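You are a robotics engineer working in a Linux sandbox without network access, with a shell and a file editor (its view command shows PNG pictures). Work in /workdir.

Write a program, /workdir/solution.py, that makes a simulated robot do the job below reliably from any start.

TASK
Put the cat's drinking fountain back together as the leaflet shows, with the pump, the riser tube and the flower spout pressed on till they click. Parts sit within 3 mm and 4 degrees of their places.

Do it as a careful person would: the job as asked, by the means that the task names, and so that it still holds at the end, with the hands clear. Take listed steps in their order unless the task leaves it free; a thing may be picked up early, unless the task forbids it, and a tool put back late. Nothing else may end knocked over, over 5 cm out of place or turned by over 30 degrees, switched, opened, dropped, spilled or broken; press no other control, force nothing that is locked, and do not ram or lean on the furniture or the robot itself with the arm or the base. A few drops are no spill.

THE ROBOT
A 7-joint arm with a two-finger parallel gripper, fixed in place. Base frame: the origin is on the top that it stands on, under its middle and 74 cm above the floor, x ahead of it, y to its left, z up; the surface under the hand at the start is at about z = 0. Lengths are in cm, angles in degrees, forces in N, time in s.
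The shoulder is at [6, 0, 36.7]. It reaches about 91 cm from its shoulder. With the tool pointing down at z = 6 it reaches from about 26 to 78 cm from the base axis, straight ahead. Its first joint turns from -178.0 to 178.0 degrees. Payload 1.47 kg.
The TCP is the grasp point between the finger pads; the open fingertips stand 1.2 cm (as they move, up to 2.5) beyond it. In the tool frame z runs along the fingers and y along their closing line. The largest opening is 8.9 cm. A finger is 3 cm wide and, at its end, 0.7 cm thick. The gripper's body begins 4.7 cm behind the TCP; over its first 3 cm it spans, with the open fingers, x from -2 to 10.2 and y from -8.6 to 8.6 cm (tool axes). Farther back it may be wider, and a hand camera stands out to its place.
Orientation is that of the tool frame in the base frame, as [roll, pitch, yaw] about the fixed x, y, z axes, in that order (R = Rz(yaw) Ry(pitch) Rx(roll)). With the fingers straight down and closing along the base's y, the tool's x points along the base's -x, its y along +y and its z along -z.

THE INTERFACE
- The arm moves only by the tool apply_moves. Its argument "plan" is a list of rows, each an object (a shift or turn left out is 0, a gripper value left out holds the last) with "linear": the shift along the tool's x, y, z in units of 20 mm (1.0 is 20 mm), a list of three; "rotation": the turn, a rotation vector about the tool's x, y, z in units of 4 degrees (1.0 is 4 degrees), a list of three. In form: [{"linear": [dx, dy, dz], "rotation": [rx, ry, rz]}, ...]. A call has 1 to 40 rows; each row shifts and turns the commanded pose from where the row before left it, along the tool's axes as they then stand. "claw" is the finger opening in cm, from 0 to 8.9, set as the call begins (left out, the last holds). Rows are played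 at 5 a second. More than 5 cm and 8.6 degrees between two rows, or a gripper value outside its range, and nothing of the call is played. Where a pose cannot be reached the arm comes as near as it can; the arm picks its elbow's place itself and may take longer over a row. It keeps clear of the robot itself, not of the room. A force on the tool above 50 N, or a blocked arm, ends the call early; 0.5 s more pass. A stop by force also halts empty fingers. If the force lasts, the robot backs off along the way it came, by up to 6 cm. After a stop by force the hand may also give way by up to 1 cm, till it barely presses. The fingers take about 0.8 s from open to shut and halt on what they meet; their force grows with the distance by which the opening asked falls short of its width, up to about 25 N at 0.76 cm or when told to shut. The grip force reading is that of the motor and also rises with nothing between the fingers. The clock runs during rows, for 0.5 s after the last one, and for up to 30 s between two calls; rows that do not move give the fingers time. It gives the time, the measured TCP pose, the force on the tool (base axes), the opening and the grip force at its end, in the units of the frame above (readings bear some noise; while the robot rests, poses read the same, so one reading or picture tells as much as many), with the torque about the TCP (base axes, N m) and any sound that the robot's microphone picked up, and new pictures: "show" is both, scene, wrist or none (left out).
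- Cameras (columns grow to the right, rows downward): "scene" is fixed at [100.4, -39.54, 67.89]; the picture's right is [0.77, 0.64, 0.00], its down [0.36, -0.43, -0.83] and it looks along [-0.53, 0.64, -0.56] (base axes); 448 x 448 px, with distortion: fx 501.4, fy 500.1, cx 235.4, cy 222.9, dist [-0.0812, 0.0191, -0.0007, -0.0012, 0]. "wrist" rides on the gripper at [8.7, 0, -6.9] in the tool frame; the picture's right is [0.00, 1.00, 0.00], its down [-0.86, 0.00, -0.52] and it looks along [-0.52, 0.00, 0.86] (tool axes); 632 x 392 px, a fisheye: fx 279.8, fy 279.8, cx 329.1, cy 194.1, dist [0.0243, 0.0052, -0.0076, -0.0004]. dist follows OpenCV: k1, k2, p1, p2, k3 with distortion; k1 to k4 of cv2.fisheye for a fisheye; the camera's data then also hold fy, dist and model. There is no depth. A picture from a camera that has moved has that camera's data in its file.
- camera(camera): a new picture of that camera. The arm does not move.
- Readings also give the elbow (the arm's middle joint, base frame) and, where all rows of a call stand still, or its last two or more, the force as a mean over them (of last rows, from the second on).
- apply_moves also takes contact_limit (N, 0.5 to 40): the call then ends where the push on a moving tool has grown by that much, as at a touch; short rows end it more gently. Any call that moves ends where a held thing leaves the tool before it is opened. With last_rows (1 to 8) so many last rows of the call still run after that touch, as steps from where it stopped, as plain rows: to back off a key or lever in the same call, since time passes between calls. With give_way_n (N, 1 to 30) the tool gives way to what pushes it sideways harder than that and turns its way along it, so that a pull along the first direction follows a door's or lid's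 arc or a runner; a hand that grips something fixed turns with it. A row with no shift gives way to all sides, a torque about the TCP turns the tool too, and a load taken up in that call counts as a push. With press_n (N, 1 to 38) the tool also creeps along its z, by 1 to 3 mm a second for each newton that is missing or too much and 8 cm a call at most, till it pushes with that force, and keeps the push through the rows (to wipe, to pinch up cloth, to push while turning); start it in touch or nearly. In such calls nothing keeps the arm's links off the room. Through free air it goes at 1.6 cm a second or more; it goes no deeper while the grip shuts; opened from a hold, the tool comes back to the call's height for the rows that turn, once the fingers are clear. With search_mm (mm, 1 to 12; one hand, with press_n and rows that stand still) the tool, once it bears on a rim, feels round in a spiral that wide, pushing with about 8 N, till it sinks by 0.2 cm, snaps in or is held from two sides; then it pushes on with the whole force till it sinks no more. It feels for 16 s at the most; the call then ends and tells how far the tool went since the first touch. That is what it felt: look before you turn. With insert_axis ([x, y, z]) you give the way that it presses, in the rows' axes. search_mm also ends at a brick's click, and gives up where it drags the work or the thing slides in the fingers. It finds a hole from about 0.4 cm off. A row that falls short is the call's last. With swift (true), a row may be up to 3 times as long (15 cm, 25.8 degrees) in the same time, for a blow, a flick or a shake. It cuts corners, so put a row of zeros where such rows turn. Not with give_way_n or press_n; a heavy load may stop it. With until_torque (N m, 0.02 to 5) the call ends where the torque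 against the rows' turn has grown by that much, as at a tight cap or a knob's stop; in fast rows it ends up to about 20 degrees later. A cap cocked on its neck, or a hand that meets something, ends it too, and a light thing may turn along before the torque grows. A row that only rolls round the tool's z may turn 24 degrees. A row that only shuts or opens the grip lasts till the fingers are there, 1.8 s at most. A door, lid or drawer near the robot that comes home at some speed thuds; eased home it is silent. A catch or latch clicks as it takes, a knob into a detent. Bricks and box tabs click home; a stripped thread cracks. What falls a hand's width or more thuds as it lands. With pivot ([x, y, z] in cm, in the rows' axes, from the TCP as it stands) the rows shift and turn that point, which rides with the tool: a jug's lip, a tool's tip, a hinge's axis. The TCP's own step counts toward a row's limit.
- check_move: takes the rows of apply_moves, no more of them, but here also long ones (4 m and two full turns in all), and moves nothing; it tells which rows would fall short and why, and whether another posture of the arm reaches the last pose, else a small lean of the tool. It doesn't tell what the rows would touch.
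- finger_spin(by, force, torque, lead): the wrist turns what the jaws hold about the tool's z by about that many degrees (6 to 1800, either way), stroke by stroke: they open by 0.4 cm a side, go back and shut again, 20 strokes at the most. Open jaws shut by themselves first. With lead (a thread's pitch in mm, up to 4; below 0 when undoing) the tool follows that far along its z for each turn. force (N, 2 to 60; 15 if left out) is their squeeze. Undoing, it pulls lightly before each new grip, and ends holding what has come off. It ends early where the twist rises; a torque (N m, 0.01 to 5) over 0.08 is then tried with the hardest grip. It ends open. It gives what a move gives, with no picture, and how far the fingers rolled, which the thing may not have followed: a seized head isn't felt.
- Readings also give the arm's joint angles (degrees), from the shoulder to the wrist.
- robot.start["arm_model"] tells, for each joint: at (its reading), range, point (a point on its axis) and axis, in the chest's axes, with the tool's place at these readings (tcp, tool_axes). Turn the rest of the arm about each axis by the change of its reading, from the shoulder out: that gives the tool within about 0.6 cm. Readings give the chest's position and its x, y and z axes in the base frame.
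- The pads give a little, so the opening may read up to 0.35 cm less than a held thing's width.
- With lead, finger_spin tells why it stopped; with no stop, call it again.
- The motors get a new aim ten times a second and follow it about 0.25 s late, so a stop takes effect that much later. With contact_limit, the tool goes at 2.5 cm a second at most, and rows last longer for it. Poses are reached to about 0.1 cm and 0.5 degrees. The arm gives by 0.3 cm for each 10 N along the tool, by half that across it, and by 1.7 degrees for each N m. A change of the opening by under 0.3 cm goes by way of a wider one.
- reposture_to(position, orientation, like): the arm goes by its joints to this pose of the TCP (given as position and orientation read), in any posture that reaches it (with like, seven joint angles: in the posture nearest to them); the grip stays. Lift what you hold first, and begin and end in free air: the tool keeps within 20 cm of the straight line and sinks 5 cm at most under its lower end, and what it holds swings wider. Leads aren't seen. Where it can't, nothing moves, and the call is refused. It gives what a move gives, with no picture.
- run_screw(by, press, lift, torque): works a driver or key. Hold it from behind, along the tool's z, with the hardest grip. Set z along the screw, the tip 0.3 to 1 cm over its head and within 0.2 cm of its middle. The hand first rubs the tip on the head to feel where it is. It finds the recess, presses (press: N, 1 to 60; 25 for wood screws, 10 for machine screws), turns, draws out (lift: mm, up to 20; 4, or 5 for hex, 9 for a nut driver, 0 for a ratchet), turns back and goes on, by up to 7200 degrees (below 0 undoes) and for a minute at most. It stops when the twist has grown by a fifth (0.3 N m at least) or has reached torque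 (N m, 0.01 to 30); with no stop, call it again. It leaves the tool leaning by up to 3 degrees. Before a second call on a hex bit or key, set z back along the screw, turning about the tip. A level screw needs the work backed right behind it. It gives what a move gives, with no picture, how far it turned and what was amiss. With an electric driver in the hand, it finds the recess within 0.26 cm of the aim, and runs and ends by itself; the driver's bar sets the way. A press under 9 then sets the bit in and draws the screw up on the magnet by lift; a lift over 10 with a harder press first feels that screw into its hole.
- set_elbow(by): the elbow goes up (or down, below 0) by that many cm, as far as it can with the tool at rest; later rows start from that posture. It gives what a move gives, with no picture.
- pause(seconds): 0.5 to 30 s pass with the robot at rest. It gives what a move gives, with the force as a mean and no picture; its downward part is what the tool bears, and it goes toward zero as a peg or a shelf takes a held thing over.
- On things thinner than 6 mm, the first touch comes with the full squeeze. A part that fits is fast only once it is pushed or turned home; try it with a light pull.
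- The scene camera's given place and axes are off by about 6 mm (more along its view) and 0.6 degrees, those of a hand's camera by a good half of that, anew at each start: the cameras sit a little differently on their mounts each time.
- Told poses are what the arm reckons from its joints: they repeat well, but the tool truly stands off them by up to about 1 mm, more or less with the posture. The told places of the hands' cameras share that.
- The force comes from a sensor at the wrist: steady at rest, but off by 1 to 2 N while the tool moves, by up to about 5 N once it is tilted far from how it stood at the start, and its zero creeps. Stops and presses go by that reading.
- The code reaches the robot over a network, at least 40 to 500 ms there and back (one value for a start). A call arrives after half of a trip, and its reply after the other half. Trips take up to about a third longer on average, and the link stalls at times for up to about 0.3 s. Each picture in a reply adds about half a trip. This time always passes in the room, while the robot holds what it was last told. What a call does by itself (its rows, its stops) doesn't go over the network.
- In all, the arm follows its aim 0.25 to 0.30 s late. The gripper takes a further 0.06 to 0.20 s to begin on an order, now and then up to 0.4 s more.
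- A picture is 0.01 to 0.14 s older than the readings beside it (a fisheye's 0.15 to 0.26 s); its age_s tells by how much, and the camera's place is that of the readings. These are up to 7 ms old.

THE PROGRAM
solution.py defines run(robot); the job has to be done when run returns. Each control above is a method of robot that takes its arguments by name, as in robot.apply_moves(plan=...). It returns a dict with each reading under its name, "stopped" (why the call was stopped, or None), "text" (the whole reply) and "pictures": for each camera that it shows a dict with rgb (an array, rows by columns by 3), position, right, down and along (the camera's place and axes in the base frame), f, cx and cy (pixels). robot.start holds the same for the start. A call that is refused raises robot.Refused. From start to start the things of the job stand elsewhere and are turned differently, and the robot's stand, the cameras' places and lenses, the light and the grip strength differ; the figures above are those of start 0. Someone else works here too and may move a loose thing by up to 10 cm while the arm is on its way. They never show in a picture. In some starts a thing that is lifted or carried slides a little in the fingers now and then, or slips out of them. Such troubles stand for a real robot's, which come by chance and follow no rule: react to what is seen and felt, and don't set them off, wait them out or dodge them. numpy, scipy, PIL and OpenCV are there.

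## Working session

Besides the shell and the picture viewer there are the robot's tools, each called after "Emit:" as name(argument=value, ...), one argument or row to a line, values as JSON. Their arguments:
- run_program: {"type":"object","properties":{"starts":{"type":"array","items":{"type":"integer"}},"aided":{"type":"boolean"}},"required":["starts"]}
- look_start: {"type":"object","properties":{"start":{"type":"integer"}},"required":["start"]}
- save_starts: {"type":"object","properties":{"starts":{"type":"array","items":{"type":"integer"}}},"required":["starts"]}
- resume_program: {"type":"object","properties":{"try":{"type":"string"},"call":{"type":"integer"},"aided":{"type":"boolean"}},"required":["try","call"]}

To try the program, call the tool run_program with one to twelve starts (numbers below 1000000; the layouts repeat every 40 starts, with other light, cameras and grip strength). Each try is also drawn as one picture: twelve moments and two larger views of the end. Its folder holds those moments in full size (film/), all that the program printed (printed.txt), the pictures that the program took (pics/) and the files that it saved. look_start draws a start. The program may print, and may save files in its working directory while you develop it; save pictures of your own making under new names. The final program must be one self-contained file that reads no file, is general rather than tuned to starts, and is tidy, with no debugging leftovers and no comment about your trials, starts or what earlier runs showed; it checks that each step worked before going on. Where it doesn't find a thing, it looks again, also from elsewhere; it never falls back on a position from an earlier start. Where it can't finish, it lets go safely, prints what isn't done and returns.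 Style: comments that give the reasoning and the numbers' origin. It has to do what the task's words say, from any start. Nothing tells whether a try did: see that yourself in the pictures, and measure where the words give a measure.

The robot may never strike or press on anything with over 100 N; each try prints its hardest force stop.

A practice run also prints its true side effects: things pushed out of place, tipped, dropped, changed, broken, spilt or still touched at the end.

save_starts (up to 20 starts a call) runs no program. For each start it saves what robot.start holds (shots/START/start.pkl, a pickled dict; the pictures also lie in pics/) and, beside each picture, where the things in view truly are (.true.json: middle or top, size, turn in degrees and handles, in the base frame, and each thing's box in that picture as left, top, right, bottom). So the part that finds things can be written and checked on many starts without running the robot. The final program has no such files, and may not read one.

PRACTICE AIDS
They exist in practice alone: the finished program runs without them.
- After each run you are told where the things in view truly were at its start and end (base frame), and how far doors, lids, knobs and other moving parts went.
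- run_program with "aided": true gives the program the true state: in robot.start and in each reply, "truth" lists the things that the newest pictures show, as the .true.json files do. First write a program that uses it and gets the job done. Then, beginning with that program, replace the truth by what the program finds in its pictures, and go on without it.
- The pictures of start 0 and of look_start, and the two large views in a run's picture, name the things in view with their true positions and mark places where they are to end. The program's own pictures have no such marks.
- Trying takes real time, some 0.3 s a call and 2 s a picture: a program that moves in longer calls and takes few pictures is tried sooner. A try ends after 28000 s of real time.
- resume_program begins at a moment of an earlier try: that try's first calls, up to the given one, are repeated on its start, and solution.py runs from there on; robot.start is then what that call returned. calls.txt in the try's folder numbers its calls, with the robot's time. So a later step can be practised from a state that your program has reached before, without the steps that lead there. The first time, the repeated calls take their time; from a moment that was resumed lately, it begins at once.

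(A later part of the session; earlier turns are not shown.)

View /workdir/view/scenes12.png

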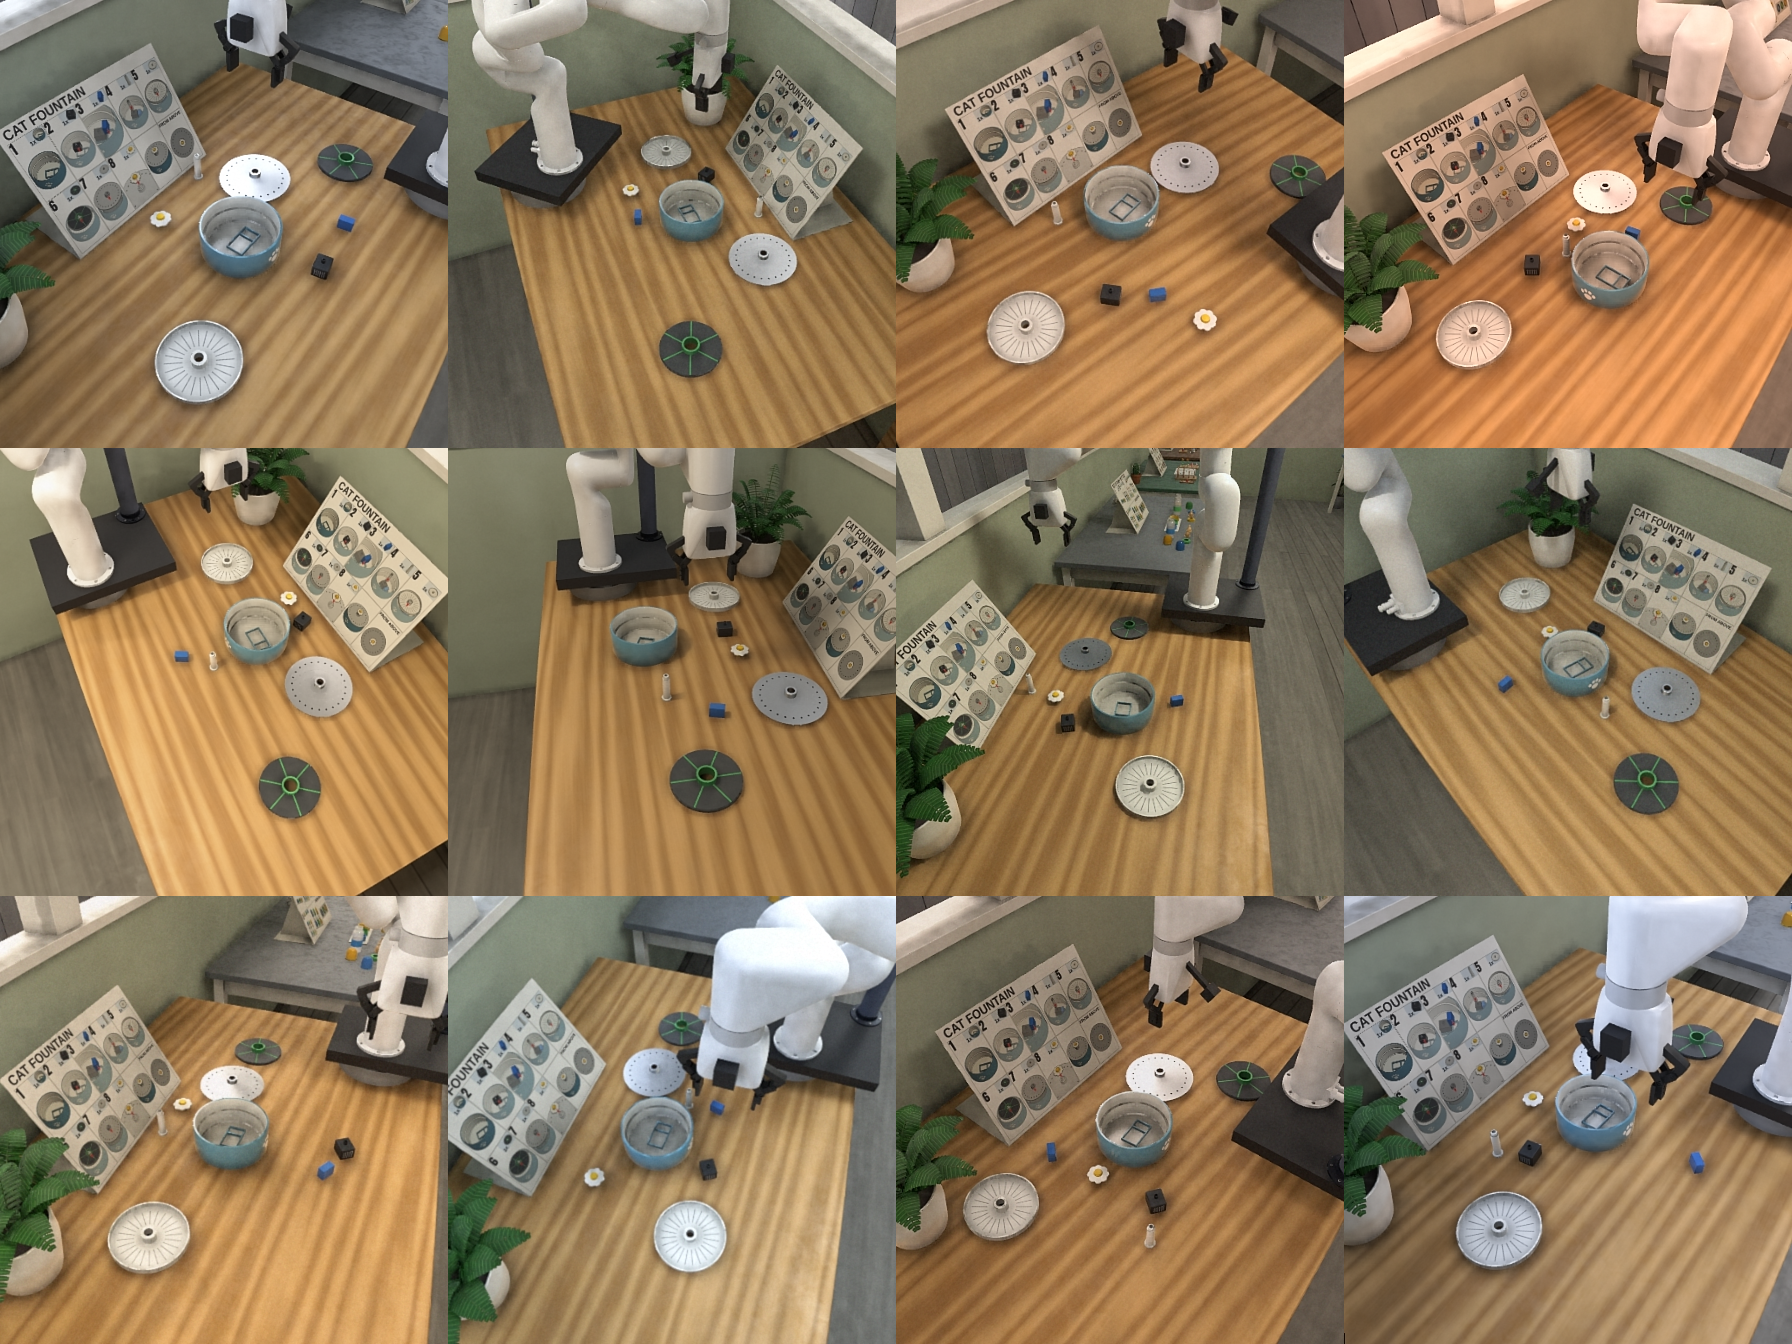

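View /workdir/view/wrists0.png

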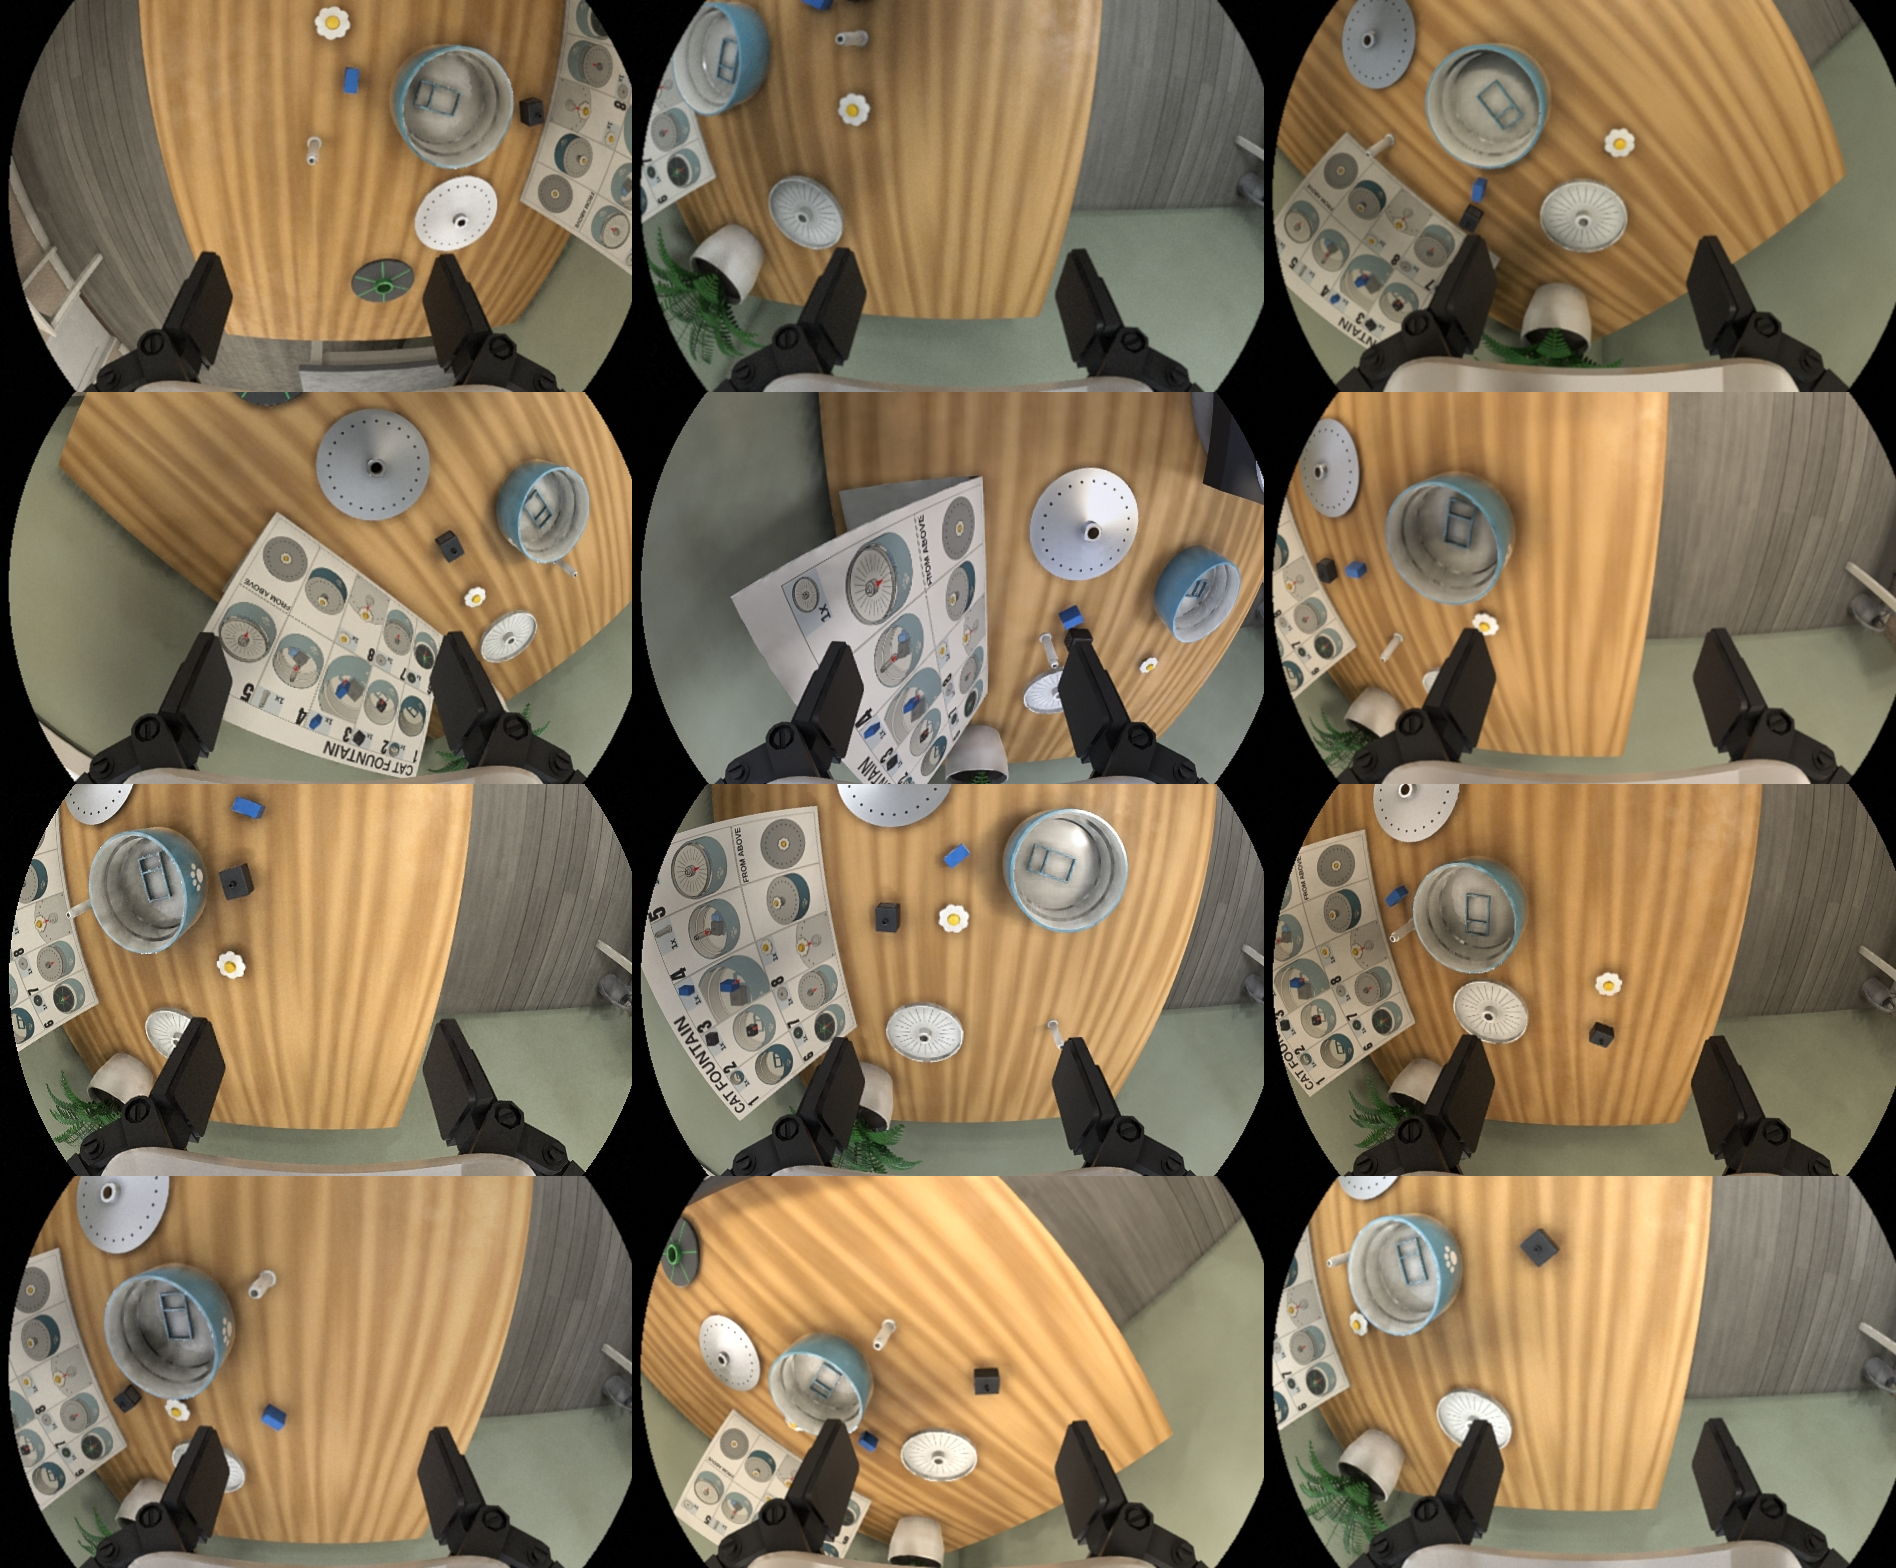

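```bash
cd /workdir; mkdir -p dev; cat > dev/base.py <<'E'
import numpy as np, os, sys, pickle, time
from scipy.spatial.transform import Rotation as Rot
def Rof(r): return Rot.from_euler('xyz', r['orientation'], degrees=True).as_matrix()
def Rdown(yaw):
    # tool x points at azimuth yaw
    a=np.radians(yaw); x=np.array([np.cos(a),np.sin(a),0]); z=np.array([0,0,-1.]); return np.c_[x,np.cross(z,x),z]
def rows(p0,R0,p1,R1,step=3.0,ang=7.0):
    rv=Rot.from_matrix(R0.T@R1).as_rotvec(); d=np.asarray(p1,float)-p0
    n=max(1,int(np.ceil(max(np.linalg.norm(d)/step,np.degrees(np.linalg.norm(rv))/ang))))
    out=[];R=R0
    for i in range(n):
        out.append({'linear':(R.T@d/n/2).tolist(),'rotation':(np.degrees(rv)/n/4).tolist()})
        R=R@Rot.from_rotvec(rv/n).as_matrix()
    return out
class A:
    def __init__(s,robot): s.r=robot; s.last=robot.start; s.n=0
    @property
    def p(s): return np.array(s.last['position'],float)
    @property
    def R(s): return Rof(s.last)
    def go(s,p,R=None,step=3.0,ang=7.0,quiet=False,**kw):
        if R is None:R=s.R
        rs=rows(s.p,s.R,p,R,step,ang)
        for i in range(0,len(rs),40):
            s.last=s.r.apply_moves(plan=rs[i:i+40],**kw)
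        if not quiet: print('go',np.round(p,2),'->',s.last['position'],'angerr %.2f'%np.degrees(Rot.from_matrix(R.T@s.R).magnitude()),s.last['stopped'],s.last['joint angles'],'F',s.last['contact_force'],'t',s.last['t'])
        return s.last
    def still(s,n=1,**kw):
        s.last=s.r.apply_moves(plan=[{}]*n,**kw); return s.last
    def pic(s,name,cam='wrist'):
        r=s.r.camera(camera=cam)
        pickle.dump(r,open(name+'.pkl','wb'))
        return r
CAMP=np.array([8.7,0,-6.9]); CAMR=np.c_[[0,1,0],[-0.8551,0,-0.5184],[-0.5184,0,0.8551]]
def tool_for_cam(target,along,down,dist):
    along=np.array(along,float);along/=np.linalg.norm(along);down=np.array(down,float);down-=along*(down@along);down/=np.linalg.norm(down)
    C=np.c_[np.cross(down,along),down,along]; R=C@CAMR.T; R=Rot.from_matrix(R).as_matrix()
    return np.array(target)-along*dist-R@CAMP,R
E
cat dev/base.py > solution.py; cat >> solution.py <<'E'
def run(robot):
    print(os.getcwd(), os.listdir('.'), os.path.exists('/workdir/dev'), os.cpu_count())
    a=A(robot)
    print([k for k in robot.start], dir(robot))
    a.go([42,30,32],Rdown(-180))
    print(a.last['text'])
    a.go([42,30,32],Rdown(-90))
    r=a.pic('over'); print(r['text'], list(r)); print(r.get('truth'))
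    L=[t for t in r['truth'] if t['name']=='leaflet']
    c=np.array(L[0]['centre']) if L else np.array([42,63,13.3]); yaw=np.radians(L[0]['yaw']) if L else 0
    ex=np.array([np.cos(yaw),np.sin(yaw),0]);ey=np.array([-np.sin(yaw),np.cos(yaw),0]);ez=np.array([0,0,1.])
    foot=np.array([c[0],c[1],0])-ey*9.65; up=ey*.45+ez*.89; n=ey*.89-ez*.45
    k=0
    for h,us in((18,(-15,-7.5,0,7.5,15)),(8,(15,7.5,0,-7.5,-15))):
        for u in us:
            nn=n if h>10 else ey*.7-ez*.7
            p,R=tool_for_cam(foot+ex*u+up*h,nn,up,17 if h>10 else 19)
            a.go(p,R); a.pic('leaf%d'%k);k+=1
    a.go(a.p+[0,-5,12])
E
```

```text
(no output)
```

Emit:
run_program(
  starts=[0],
  aided=true,
)

```text
start 0: the program ran to its end; ended at 25 s after 24 calls; force stops 0; side effects: none; picture: runs/004_start0/film.png
truly, at the start (base frame, cm): fountain basin middle [38.8, 33.3, 3.6], turned -101.0 degrees; foam block middle [36.6, 19.1, 1.4], turned 85.0 degrees; filter carrier middle [10.0, 39.6, 1.0], turned 0.0 degrees; carbon filter middle [78.1, 28.2, 1.2], turned 9.0 degrees; steel drinking lid middle [60.4, 40.7, 1.4], turned 0.0 degrees; cordless pump middle [38.7, 50.0, 2.0], turned -158.0 degrees; riser tube middle [46.7, 13.8, 3.5], turned 8.0 degrees; flower spout middle [28.6, 16.4, 1.4], turned 37.0 degrees
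truly, at the end (base frame, cm): fountain basin middle [38.8, 33.3, 3.6], turned -101.0 degrees; foam block middle [36.6, 19.1, 1.4], turned 85.0 degrees; filter carrier middle [10.0, 39.6, 1.0], turned 0.0 degrees; carbon filter middle [78.1, 28.2, 1.2], turned 9.0 degrees; steel drinking lid middle [60.4, 40.7, 1.4], turned 0.0 degrees; cordless pump middle [38.7, 50.0, 2.0], turned -158.0 degrees; riser tube middle [46.7, 13.8, 3.5], turned 8.0 degrees; flower spout middle [28.6, 16.4, 1.4], turned 37.0 degrees; leaflet middle [36.0, 64.5, 13.3], turned -1.0 degrees; fern middle [-4.0, 56.0, 17.0], turned 130.0 degrees
, 2.8], 'yaw': 85.0, 'tilt': 0, 'foot_top_z': [0.0, 2.8]}, {'name': 'filter carrier', 'centre': [10.0, 39.6, 1.0], 'size': [15.5, 15.5, 2.0], 'yaw': 0.0, 'tilt': 0, 'foot_top_z': [0.0, 2.0]}, {'name': 'carbon filter', 'centre': [78.1, 28.2, 1.2], 'size': [14.0, 14.0, 2.3], 'yaw': 9.0, 'tilt': 0, 'foot_top_z': [0.0, 2.3]}, {'name': 'steel drinking lid', 'centre': [60.4, 40.7, 1.4], 'size': [17.2, 17.2, 2.7], 'yaw': 0.0, 'tilt': 0, 'foot_top_z': [0.0, 2.7]}, {'name': 'cordless pump', 'centre': [38.7, 50.0, 2.0], 'size': [4.0, 3.4, 3.9], 'yaw': -158.0, 'tilt': 0, 'foot_top_z': [0.0, 3.9]}, {'name': 'riser tube', 'centre': [46.7, 13.8, 3.5], 'size': [2.2, 2.1, 7.0], 'yaw': 8.0, 'tilt': 0, 'foot_top_z': [0.0, 7.0]}, {'name': 'flower spout', 'centre': [28.6, 16.4, 1.4], 'size': [4.5, 4.5, 2.7], 'yaw': 37.0, 'tilt': 0, 'foot_top_z': [0.0, 2.7]}, {'name': 'leaflet', 'centre': [36.0, 64.5, 13.3], 'size': [42.0, 19.3, 26.5], 'yaw': -1.0, 'tilt': 0, 'foot_top_z': [0.0, 26.5]}]
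go [20.9  59.08 22.44] -> [20.89, 58.96, 22.03] angerr 0.81 None [4.5, 96.5, 98.1, 116.2, -108.7, 73.4, -148.3] F [2.0, -0.2, -0.9] t 10.3
go [28.4  58.94 22.44] -> [28.42, 58.95, 22.43] angerr 0.36 None [0.2, 95.1, 97.3, 110.4, -104.4, 68.7, -157.3] F [1.6, -0.3, -1.0] t 11.9
go [35.9  58.81 22.44] -> [35.91, 58.88, 22.43] angerr 0.27 None [-0.8, 96.2, 98.6, 101.4, -100.3, 68.3, -168.6] F [2.0, -0.2, -0.8] t 13.4
go [43.4  58.68 22.44] -> [41.08, 58.68, 22.49] angerr 0.20 None [-1.2, 88.8, 92.8, 94.2, -91.1, 60.8, -175.5] F [1.8, -0.4, -0.7] t 14.8
go [50.9  58.55 22.44] -> [41.37, 58.66, 22.45] angerr 0.44 None [-1.2, 88.7, 92.7, 93.9, -91.2, 60.8, -175.2] F [1.8, -0.2, -0.9] t 15.8
go [50.83 54.85 15.92] -> [41.48, 58.48, 22.38] angerr 18.23 None [-1.5, 88.8, 92.7, 94.1, -91.2, 60.7, -175.4] F [1.9, 0.2, -0.6] t 16.9
go [43.33 54.98 15.92] -> [41.62, 58.36, 22.09] angerr 17.13 None [-1.2, 86.2, 90.5, 93.7, -89.0, 59.4, -175.5] F [1.8, -0.2, -0.6] t 18.0
go [35.84 55.11 15.92] -> [35.82, 55.1, 16.02] angerr 0.30 None [3.2, 82.5, 85.9, 96.3, -85.3, 71.3, -169.5] F [1.2, -0.3, 0.0] t 19.6
go [28.34 55.24 15.92] -> [28.34, 55.26, 15.89] angerr 0.27 None [5.0, 80.7, 85.7, 104.5, -87.1, 70.9, -159.1] F [1.0, 0.1, -0.8] t 21.1
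go [20.84 55.37 15.92] -> [20.87, 55.44, 15.95] angerr 0.33 None [8.4, 79.2, 85.7, 110.6, -88.3, 70.0, -149.2] F [1.1, 0.1, -0.6] t 22.6
go [20.87 50.44 27.95] -> [20.85, 50.43, 27.97] angerr 0.10 None [-1.6, 72.8, 101.5, 117.1, -76.1, 79.7, -150.7] F [1.2, 0.1, -0.3] t 24.6
```

```bash
cd /workdir; ls runs/004_start0 runs/004_start0/pics; cut -c1-600 runs/004_start0/printed.txt | head -40; cat runs/004_start0/calls.txt | cut -c1-200 | head; python3 - <<'E'
import pickle,numpy as np,cv2
from PIL import Image
ims=[]
for k in (0,1,2,3,7,8,9,6):
    r=pickle.load(open(f'runs/004_start0/leaf{k}.pkl','rb')); im=r['pictures']['wrist']['rgb'][::-1,::-1]
    ims.append(cv2.resize(np.ascontiguousarray(im[40:,90:530]),None,fx=2,fy=2,interpolation=cv2.INTER_CUBIC))
Image.fromarray(np.vstack([np.hstack(ims[0:2]),np.hstack(ims[2:4])])).save('view/l1.png')
Image.fromarray(np.vstack([np.hstack(ims[4:6]),np.hstack(ims[6:8])])).save('view/l2.png')
E
```

```text
runs/004_start0:
calls.txt
film
film.png
leaf0.pkl
leaf1.pkl
leaf2.pkl
leaf3.pkl
leaf4.pkl
leaf5.pkl
leaf6.pkl
leaf7.pkl
leaf8.pkl
leaf9.pkl
over.pkl
pics
printed.txt
solution.py

runs/004_start0/pics:
000_scene.json
000_scene.png
000_wrist.json
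000_wrist.png
004_wrist.json
004_wrist.png
006_wrist.json
006_wrist.png
009_wrist.json
009_wrist.png
011_wrist.json
011_wrist.png
013_wrist.json
013_wrist.png
015_wrist.json
015_wrist.png
018_wrist.json
018_wrist.png
020_wrist.json
020_wrist.png
022_wrist.json
022_wrist.png
024_wrist.json
024_wrist.png
027_wrist.json
027_wrist.png
/workdir/runs/004_start0 ['.link', 'solution.py', 'printed.txt', 'pics'] True 2
['stopped', 'text', 't', 'position', 'orientation', 'contact_force', 'torque', 'finger_gap', 'grasp_force', 'joint angles', 'elbow', 'chest position', 'chest axes', 'truth', 'pictures', 'arm_model'] ['Refused', '__class__', '__delattr__', '__dict__', '__dir__', '__doc__', '__eq__', '__firstlineno__', '__format__', '__ge__', '__getattr__', '__getattribute__', '__getstate__', '__gt__', '__hash__', '__init__', '__init_subclass__', '__le__', '__lt__', '__module__', '__ne__', '__new__', '__reduce__', '__reduce_ex__', '__repr__', '__setattr__', '__sizeof__', '__static_attributes__', '__str__', '__su
go [42 30 32] -> [42.06, 30.01, 32.08] angerr 0.14 None [78.5, 0.5, -38.8, 117.5, 0.3, 62.1, -140.4] F [-0.2, 0.1, 0.2] t 1.6
t: 1.6
position: [42.06, 30.01, 32.08]
orientation: [-179.9, 0.0, 179.9]
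contact_force: [-0.2, 0.1, 0.2]
torque: [-0.02, -0.05, 0.0]
finger_gap: 8.88
grasp_force: 0.1
joint angles: [78.5, 0.5, -38.8, 117.5, 0.3, 62.1, -140.4]
elbow: [10.1, 3.6, 66.0]
joints allow a turn about the tool's z of: [310.0, -30.0]
chest position: [-0.01, 0.01, 36.7]
chest axes: [[1.0, 0.0001, 0.0], [-0.0001, 1.0, 0.0], [0.0, 0.0, 1.0]]
go [42 30 32] -> [41.99, 30.02, 31.87] angerr 2.73 None [-13.2, 104.5, 131.8, 110.7, -90.2, 133.0, -175.5] F [-0.2, 0.0, -0.3] t 6.8
taken ['stopped', 'text', 'taken', 'truth', 'pictures']
[{'name': 'fountain basin', 'centre': [38.8, 33.3, 3.6], 'size': [17.0, 17.0, 7.2], 'yaw': -101.0, 'tilt': 0, 'foot_top_z': [0.0, 7.2]}, {'name': 'foam block', 'centre': [36.6, 19.1, 1.4], 'size': [1.8, 3.4, 2.8], 'yaw': 85.0, 'tilt': 0, 'foot_top_z': [0.0, 2.8]}, {'name': 'filter carrier', 'centre': [10.0, 39.6, 1.0], 'size': [15.5, 15.5, 2.0], 'yaw': 0.0, 'tilt': 0, 'foot_top_z': [0.0, 2.0]}, {'name': 'carbon filter', 'centre': [78.1, 28.2, 1.2], 'size': [14.0, 14.0, 2.3], 'yaw': 9.0, 'tilt': 0, 'foot_top_z': [0.0, 2.3]}, {'name': 'steel drinking lid', 'centre': [60.4, 40.7, 1.4], 'size': [1
go [20.9  59.08 22.44] -> [20.89, 58.96, 22.03] angerr 0.81 None [4.5, 96.5, 98.1, 116.2, -108.7, 73.4, -148.3] F [2.0, -0.2, -0.9] t 10.3
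go [28.4  58.94 22.44] -> [28.42, 58.95, 22.43] angerr 0.36 None [0.2, 95.1, 97.3, 110.4, -104.4, 68.7, -157.3] F [1.6, -0.3, -1.0] t 11.9
go [35.9  58.81 22.44] -> [35.91, 58.88, 22.43] angerr 0.27 None [-0.8, 96.2, 98.6, 101.4, -100.3, 68.3, -168.6] F [2.0, -0.2, -0.8] t 13.4
go [43.4  58.68 22.44] -> [41.08, 58.68, 22.49] angerr 0.20 None [-1.2, 88.8, 92.8, 94.2, -91.1, 60.8, -175.5] F [1.8, -0.4, -0.7] t 14.8
go [50.9  58.55 22.44] -> [41.37, 58.66, 22.45] angerr 0.44 None [-1.2, 88.7, 92.7, 93.9, -91.2, 60.8, -175.2] F [1.8, -0.2, -0.9] t 15.8
go [50.83 54.85 15.92] -> [41.48, 58.48, 22.38] angerr 18.23 None [-1.5, 88.8, 92.7, 94.1, -91.2, 60.7, -175.4] F [1.9, 0.2, -0.6] t 16.9
go [43.33 54.98 15.92] -> [41.62, 58.36, 22.09] angerr 17.13 None [-1.2, 86.2, 90.5, 93.7, -89.0, 59.4, -175.5] F [1.8, -0.2, -0.6] t 18.0
go [35.84 55.11 15.92] -> [35.82, 55.1, 16.02] angerr 0.30 None [3.2, 82.5, 85.9, 96.3, -85.3, 71.3, -169.5] F [1.2, -0.3, 0.0] t 19.6
go [28.34 55.24 15.92] -> [28.34, 55.26, 15.89] angerr 0.27 None [5.0, 80.7, 85.7, 104.5, -87.1, 70.9, -159.1] F [1.0, 0.1, -0.8] t 21.1
go [20.84 55.37 15.92] -> [20.87, 55.44, 15.95] angerr 0.33 None [8.4, 79.2, 85.7, 110.6, -88.3, 70.0, -149.2] F [1.1, 0.1, -0.6] t 22.6
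go [20.87 50.44 27.95] -> [20.85, 50.43, 27.97] angerr 0.10 None [-1.6, 72.8, 101.5, 117.1, -76.1, 79.7, -150.7] F [1.2, 0.1, -0.3] t 24.6
1 1.6 s apply_moves
2 6.8 s apply_moves
3 7.0 s camera
4 10.3 s apply_moves
5 10.4 s camera
6 11.9 s apply_moves
7 12.0 s camera
8 13.4 s apply_moves
9 13.5 s camera
10 14.8 s apply_moves
```

View /workdir/view/l1.png

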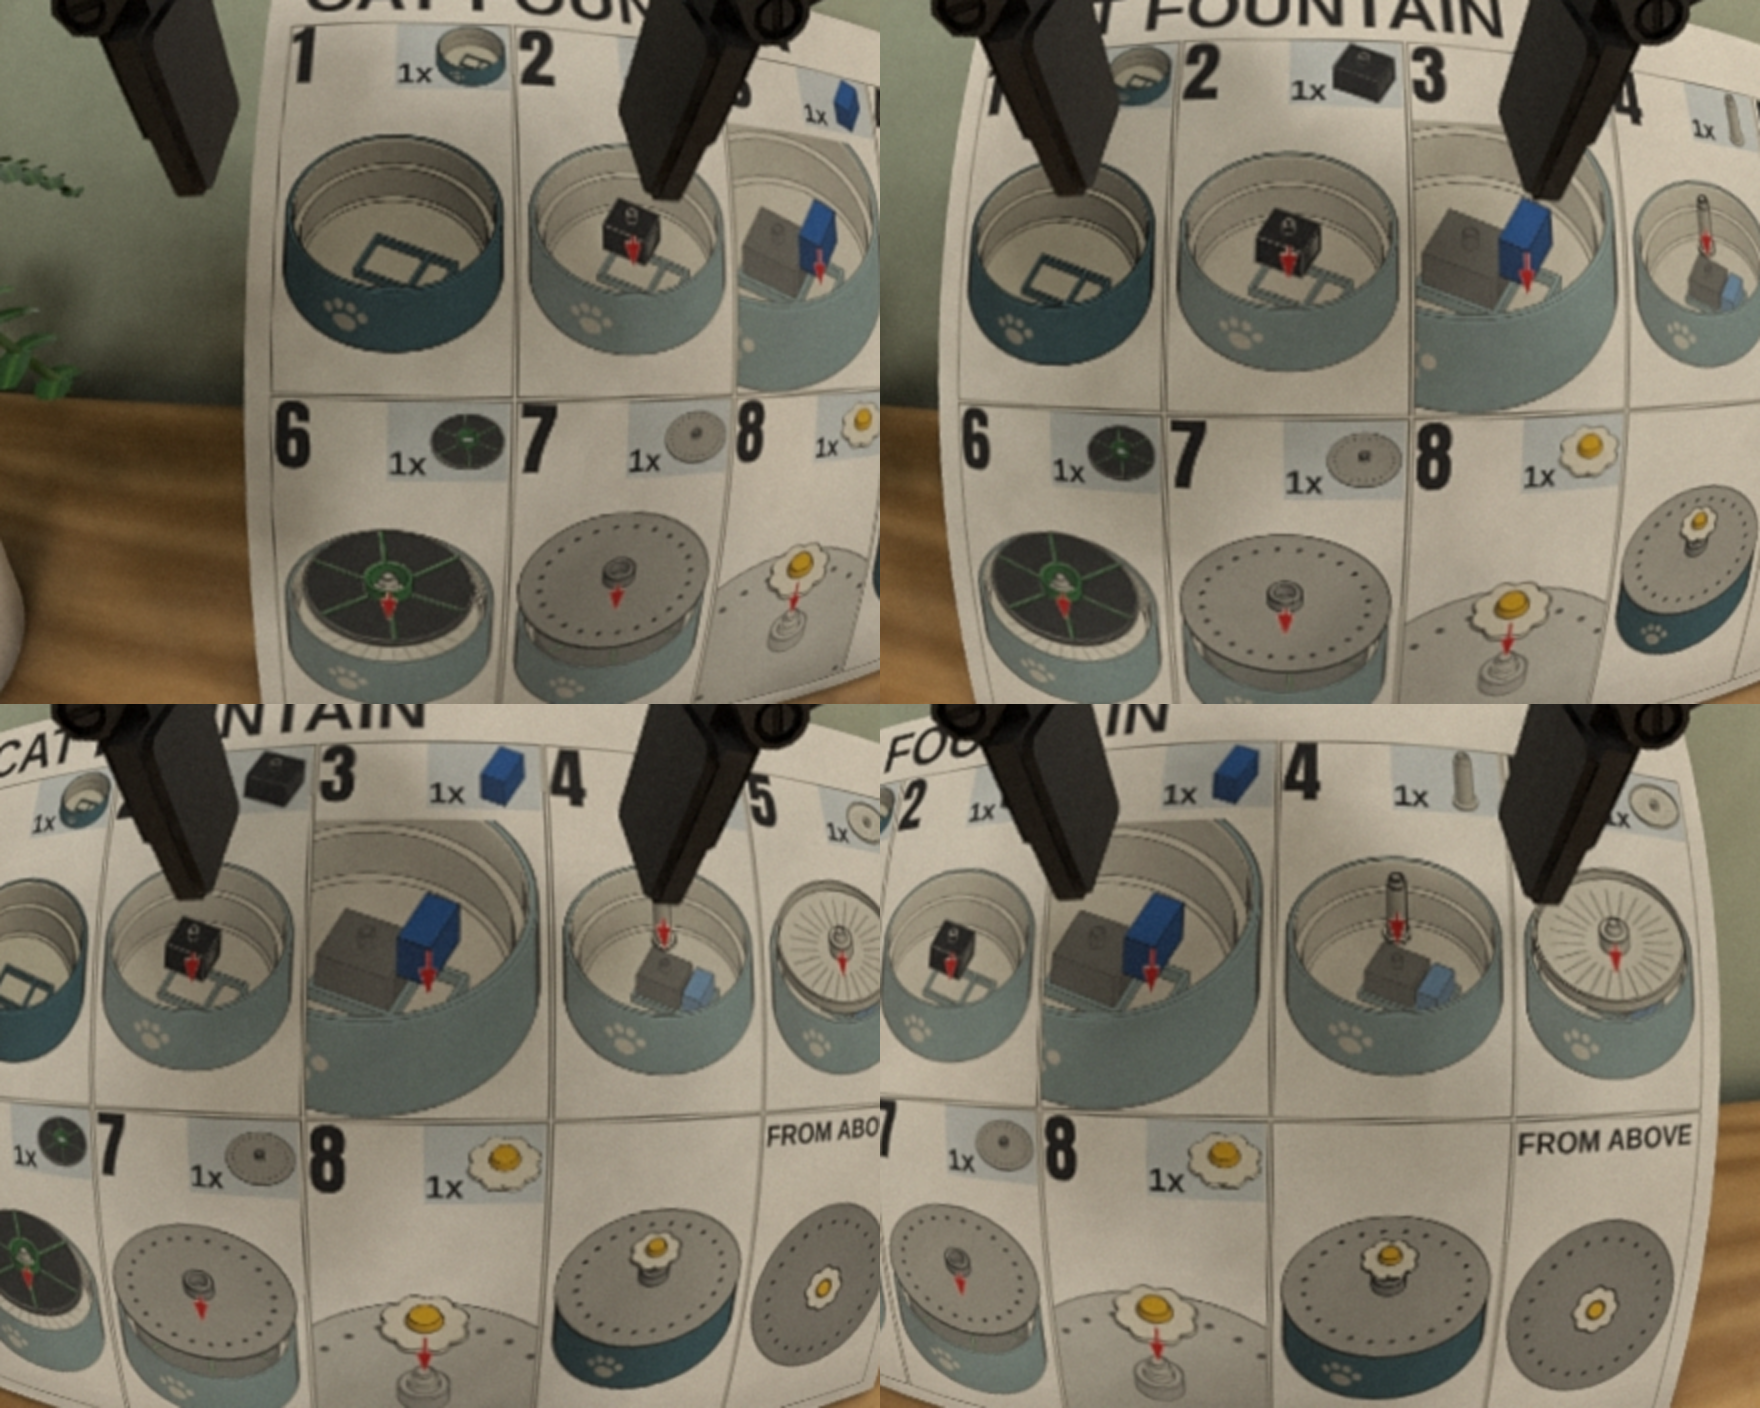

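```bash
cd /workdir; cat >> dev/base.py <<'E'
class Kin:
    def __init__(s,start):
        m=start['arm_model']; s.at=np.array(m['at']); s.pt=np.array(m['point'],float)+start['chest position']; s.ax=np.array(m['axis'],float); s.ax/=np.linalg.norm(s.ax,axis=1)[:,None]
        s.tcp=np.array(m['tcp'])+start['chest position']; s.R0=Rot.from_matrix(np.array(m['tool_axes']).T).as_matrix(); s.rng=np.array(m['range'])
    def fk(s,q):
        R=np.eye(3);t=np.zeros(3);P=[];Ax=[]
        for i in range(7):
            P.append(R@s.pt[i]+t);Ax.append(R@s.ax[i])
            Ri=Rot.from_rotvec(s.ax[i]*np.radians(q[i]-s.at[i])).as_matrix()
            t=t+R@(s.pt[i]-Ri@s.pt[i]);R=R@Ri
        return R@s.tcp+t,R@s.R0,np.array(P),np.array(Ax)
    def ik(s,p,R):
        az=np.degrees(np.arctan2(p[1],p[0]-6)); yaw=np.degrees(np.arctan2(R[1,0],R[0,0]))
        q=np.array([az,10,0,80,0,70,(az-yaw+180)%360-180.])
        for it in range(100):
            pp,RR,P,Ax=s.fk(q); e=np.r_[p-pp,20*Rot.from_matrix(R@RR.T).as_rotvec()]
            J=np.r_[np.cross(Ax,pp-P).T,20*Ax.T]; J[:,2]=0
            dq=np.degrees(J.T@np.linalg.solve(J@J.T+1.0*np.eye(6),e)); q=q+dq*min(1,15/np.abs(dq).max()); q=np.clip(q,s.rng[:,0],s.rng[:,1])
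            if np.linalg.norm(e)<.02:break
        return q,np.linalg.norm(e)
def repost(a,K,p,R):
    q,e=K.ik(np.array(p,float),R)
    a.last=a.r.reposture_to(position=[float(v) for v in p],orientation=Rot.from_matrix(R).as_euler('xyz',degrees=True).tolist(),like=q.tolist())
    print('repost',np.round(q,1),round(e,2),'->',a.last['position'],a.last['joint angles'],a.last['t'],a.last['stopped'])
def azim(p): return np.degrees(np.arctan2(p[1],p[0]-6))
def hdir(a): return np.array([np.cos(np.radians(a)),np.sin(np.radians(a)),0])
E
cat dev/base.py > solution.py; cat >> solution.py <<'E'
def run(robot):
    a=A(robot);K=Kin(robot.start)
    T={t['name'].split()[-1]:t for t in robot.start['truth']}
    repost(a,K,[42,15,32],Rdown(20))
    def view(name,c,yaw,off,dist,safe=22):
        # camera at azimuth yaw from the thing, its axis off degrees from the vertical
        h=hdir(yaw);o=np.radians(off)
        p,R=tool_for_cam(c,-h*np.sin(o)-np.array([0,0,1.])*np.cos(o),-h*np.cos(o)+np.array([0,0,1.])*np.sin(o),dist)
        a.go(np.r_[a.p[:2],max(safe,a.p[2])],quiet=True)
        cur=np.degrees(np.arctan2(a.R[1,0],a.R[0,0]))
        az=azim(p); rel0=(cur-azim(a.p)+180)%360-180; rel1=(yaw-az+180)%360-180
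        if abs(rel1-rel0)>150: a.go(a.p,Rdown(azim(a.p)+(rel0+rel1)/2),quiet=True)
        a.go(np.r_[p[:2],max(safe,p[2])],R,quiet=True); a.go(p,R,contact_limit=8); a.still(2); a.pic(name)
    for n,zc,offs,dist,safe in (('basin',3,(31,),24,20),('pump',2,(31,55),15,14),('tube',4,(31,55),18,16),('block',1.5,(31,),16,16),('spout',1.5,(31,),16,16),('lid',1.5,(31,),17,16),('carrier',1,(31,),17,16),('filter',1,(31,),17,16)):
        c=np.array(T[n]['centre'],float);c[2]=zc
        if n=='pump': yaws=[T[n]['yaw']+k*90 for k in range(4)]
        else: yaws=[azim(c)+k for k in (-135,-45,45,135)]
        yaws=sorted(yaws,key=lambda y:(y-azim(c)+180)%360)
        if n in('block','spout'): yaws=yaws[2:]
        if n in('lid','filter','carrier'): yaws=[azim(c)+k for k in (-20,70)]
        for i,y in enumerate(yaws):
            for off in offs:
                view(f'{n}_{i}_{off}',c,y,off,dist,safe)
    a.go(np.r_[a.p[:2],25])
E
python3 - <<'E'
import json,numpy as np
for n in ['fountain basin','cordless pump','foam block','riser tube','filter carrier','carbon filter','steel drinking lid','flower spout']:
    d=[]
    for s in range(40):
        T={}
        for c in('scene','wrist'):
            for t in json.load(open(f'/workdir/shots/{s}/pics/000_{c}.true.json'))['things']: T[t['name']]=t
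        c=T[n]['centre']; d.append((round(float(np.hypot(c[0]-6,c[1])),1),s))
    d.sort(); print(n,d[:6],d[-12:])
E
```

```text
fountain basin [(27.4, 4), (31.3, 17), (34.1, 7), (34.6, 5), (34.9, 33), (35.8, 39)] [(49.2, 15), (49.4, 12), (49.7, 24), (49.9, 9), (50.2, 1), (50.5, 18), (52.1, 30), (52.6, 25), (52.7, 38), (52.8, 34), (53.0, 35), (58.6, 26)]
cordless pump [(22.6, 27), (26.4, 35), (28.8, 1), (31.2, 28), (31.2, 38), (32.2, 11)] [(54.6, 10), (54.7, 5), (57.8, 7), (58.4, 16), (59.1, 37), (59.7, 0), (61.4, 2), (62.3, 15), (63.3, 18), (63.5, 32), (68.8, 9), (70.6, 8)]
foam block [(15.9, 3), (17.3, 29), (23.7, 23), (24.6, 32), (25.3, 12), (25.8, 13)] [(50.4, 34), (51.5, 11), (53.3, 37), (53.4, 35), (55.0, 2), (57.5, 10), (59.6, 22), (60.2, 31), (60.7, 9), (61.2, 17), (61.2, 38), (68.8, 30)]
riser tube [(27.1, 31), (28.4, 27), (30.3, 36), (31.4, 21), (35.1, 1), (37.9, 30)] [(57.5, 19), (57.7, 33), (58.3, 12), (59.1, 34), (59.5, 24), (60.5, 32), (60.7, 23), (61.1, 20), (61.6, 7), (61.6, 14), (62.0, 5), (64.1, 18)]
filter carrier [(29.9, 30), (30.6, 35), (31.2, 19), (33.0, 13), (34.1, 36), (34.2, 17)] [(71.3, 33), (72.2, 22), (72.5, 26), (73.9, 7), (74.2, 5), (75.1, 31), (76.1, 6), (77.0, 20), (78.4, 34), (79.1, 9), (79.1, 25), (80.8, 15)]
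carbon filter [(16.8, 22), (17.3, 8), (17.3, 28), (17.9, 33), (18.0, 15), (19.4, 9)] [(34.1, 20), (36.7, 3), (64.5, 13), (66.7, 35), (70.7, 36), (74.3, 19), (75.4, 17), (76.1, 16), (77.4, 0), (80.6, 38), (83.2, 30), (83.4, 37)]
steel drinking lid [(29.0, 29), (30.8, 2), (31.2, 8), (31.9, 33), (32.0, 4), (33.6, 39)] [(44.5, 26), (44.8, 7), (61.0, 13), (67.5, 16), (67.6, 36), (67.9, 0), (67.9, 37), (68.1, 17), (69.1, 19), (69.6, 35), (71.0, 38), (71.3, 30)]
flower spout [(19.4, 13), (24.8, 37), (27.9, 0), (30.6, 14), (35.6, 19), (40.3, 33)] [(55.1, 3), (55.5, 32), (58.2, 39), (59.1, 8), (59.8, 18), (59.9, 11), (61.3, 21), (61.8, 34), (62.4, 25), (65.2, 9), (65.5, 12), (70.3, 26)]
```

Emit:
run_program(
  starts=[10],
  aided=true,
)

```text
start 10: the program ran to its end; ended at 271 s after 155 calls; force stops 0; side effects: none; picture: runs/005_start10/film.png
truly, at the start (base frame, cm): fountain basin middle [47.1, 8.5, 3.6], turned -40.0 degrees; foam block middle [61.9, 13.4, 1.4], turned 131.0 degrees; filter carrier middle [66.6, 27.3, 1.0], turned -127.0 degrees; carbon filter middle [19.9, -21.8, 1.2], turned -161.0 degrees; steel drinking lid middle [42.4, -14.8, 1.4], turned -135.0 degrees; cordless pump middle [47.2, 35.9, 2.0], turned -88.0 degrees; riser tube middle [38.1, 20.9, 3.5], turned -21.0 degrees; flower spout middle [57.9, -2.3, 1.4], turned -147.0 degrees
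truly, at the end (base frame, cm): fountain basin middle [47.1, 8.5, 3.6], turned -40.0 degrees; foam block middle [61.9, 13.4, 1.4], turned 131.0 degrees; filter carrier middle [66.6, 27.3, 1.0], turned -127.0 degrees; carbon filter middle [19.9, -21.8, 1.2], turned -161.0 degrees; steel drinking lid middle [42.4, -14.8, 1.4], turned -135.0 degrees; cordless pump middle [47.2, 35.9, 2.0], turned -88.0 degrees; riser tube middle [38.1, 20.9, 3.5], turned -21.0 degrees; flower spout middle [57.9, -2.3, 1.4], turned -147.0 degrees
[-0.2, 0.2, -0.1] t 118.6
go [37.27 16.99 11.52] -> [37.28, 17.0, 11.51] angerr 0.17 None [15.7, 5.5, 11.7, 154.8, 75.8, 17.6, 56.4] F [-0.1, -0.4, -0.8] t 125.1
go [38.69 20.78 12.49] -> [38.67, 20.82, 12.48] angerr 0.16 None [17.9, 8.9, 14.0, 146.2, -5.4, 25.2, 48.4] F [-0.1, 0.1, -0.1] t 132.9
go [42.01 20.07 11.52] -> [42.05, 20.09, 11.52] angerr 0.38 None [8.5, 25.3, 14.9, 122.2, 8.8, 53.6, 28.7] F [0.3, -0.3, 0.2] t 139.1
go [38.22 21.49 12.49] -> [38.22, 21.49, 12.44] angerr 0.38 None [8.4, 9.6, 24.0, 146.0, -8.7, 25.7, -38.2] F [0.1, -0.1, -0.1] t 146.9
go [38.93 24.81 11.52] -> [38.84, 24.86, 11.51] angerr 0.45 None [20.8, 26.8, 23.4, 121.0, -27.5, 58.5, -14.7] F [-0.1, -0.2, 0.4] t 153.0
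go [37.51 21.02 12.49] -> [37.48, 21.06, 12.47] angerr 0.34 None [1.5, 8.8, 30.6, 147.8, -9.6, 24.9, -127.8] F [0.0, -0.2, -0.2] t 160.8
go [34.19 21.73 11.52] -> [34.16, 21.78, 11.48] angerr 0.33 None [-19.6, 10.8, 58.4, 153.9, -82.2, 27.1, -53.5] F [-0.6, 0.3, -0.5] t 167.0
go [61.67 13.03  8.28] -> [61.77, 12.98, 8.26] angerr 0.39 None [-16.4, 46.7, 33.4, 101.2, -36.0, 43.2, -22.4] F [-0.1, 0.1, 0.0] t 177.1
go [62.27 13.17  8.28] -> [62.27, 13.12, 8.22] angerr 0.16 None [-26.1, 54.7, 47.1, 98.0, -50.3, 51.0, -105.5] F [-0.1, 0.2, 0.1] t 186.5
go [57.58 -2.59  8.28] -> [57.57, -2.6, 8.27] angerr 0.14 None [-33.0, 37.2, 30.2, 116.2, -32.2, 34.4, -23.3] F [0.2, 0.2, -0.1] t 196.6
go [58.19 -2.62  8.28] -> [58.25, -2.59, 8.27] angerr 0.41 None [-45.2, 45.3, 44.5, 112.5, -46.9, 42.6, -104.3] F [0.0, 0.0, 0.1] t 206.1
go [ 42.46 -14.86   9.14] -> [42.54, -14.89, 9.12] angerr 0.41 None [-45.2, 17.1, 20.4, 144.1, -18.2, 20.6, 33.6] F [0.1, 0.0, 0.3] t 218.4
go [ 42.46 -14.74   9.14] -> [42.51, -14.7, 9.17] angerr 0.18 None [-50.9, 17.7, 25.7, 144.1, -20.5, 21.1, -55.1] F [0.3, 0.1, 0.1] t 227.6
go [66.68 27.31  8.64] -> [66.68, 27.37, 8.66] angerr 0.25 None [8.7, 59.3, 23.9, 71.3, -25.3, 54.4, 32.5] F [0.2, -0.1, 0.1] t 237.8
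go [66.59 27.38  8.64] -> [66.56, 27.36, 8.57] angerr 0.27 None [1.4, 63.2, 36.6, 70.6, -38.5, 58.2, -51.4] F [0.2, -0.1, 0.2] t 247.1
go [ 19.92 -21.88   8.64] -> [19.96, -21.88, 8.59] angerr 0.32 None [-77.7, 0.5, 19.4, 170.9, -4.1, 8.4, 23.1] F [-0.2, 0.0, 0.3] t 259.0
go [ 19.98 -21.78   8.64] -> [20.0, -21.82, 8.65] angerr 0.39 None [-58.3, 0.3, 1.3, 170.8, 1.9, 8.9, -71.1] F [-0.1, -0.2, 0.2] t 268.3
go [ 19.99 -21.81  25.  ] -> [20.01, -21.74, 24.94] angerr 0.10 None [-58.8, -38.9, 1.3, 163.7, 1.4, 55.1, -70.7] F [0.1, -0.2, 0.2] t 271.3
```

```bash
cd /workdir; cat > dev/mont.py <<'E'
import pickle,sys,glob,numpy as np,cv2
from PIL import Image
def mont(ims,cols,out,labels=None):
    ims=[np.ascontiguousarray(i) for i in ims]
    if labels:
        for i,l in zip(ims,labels): cv2.putText(i,l,(4,14),0,0.5,(255,0,255),1)
    while len(ims)%cols: ims.append(ims[0]*0)
    Image.fromarray(np.vstack([np.hstack(ims[i:i+cols]) for i in range(0,len(ims),cols)])).save(out)
def crop(f,w,h,z,gamma=1.0,c=(329,194)):
    im=pickle.load(open(f,'rb'))['pictures']['wrist']['rgb']
    im=im[max(0,c[1]-h):c[1]+h,c[0]-w:c[0]+w][::-1,::-1]
    im=(255*(im/255.)**gamma).astype(np.uint8)
    return cv2.resize(im,None,fx=z,fy=z,interpolation=cv2.INTER_CUBIC)
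E
python3 - <<'E'
import sys;sys.path.insert(0,'/workdir/dev')
from mont import *
d='/workdir/runs/005_start10/'
fs=sorted(glob.glob(d+'pump*.pkl'))
mont([crop(f,70,70,3,0.55) for f in fs],4,'/workdir/view/a.png',[f.split('/')[-1] for f in fs])
fs=sorted(glob.glob(d+'basin*.pkl'))
mont([crop(f,140,140,2.5) for f in fs],2,'/workdir/view/b.png',[f.split('/')[-1] for f in fs])
E
grep pump -A3 runs/005_start10/printed.txt | head
```

```text
(no output)
```

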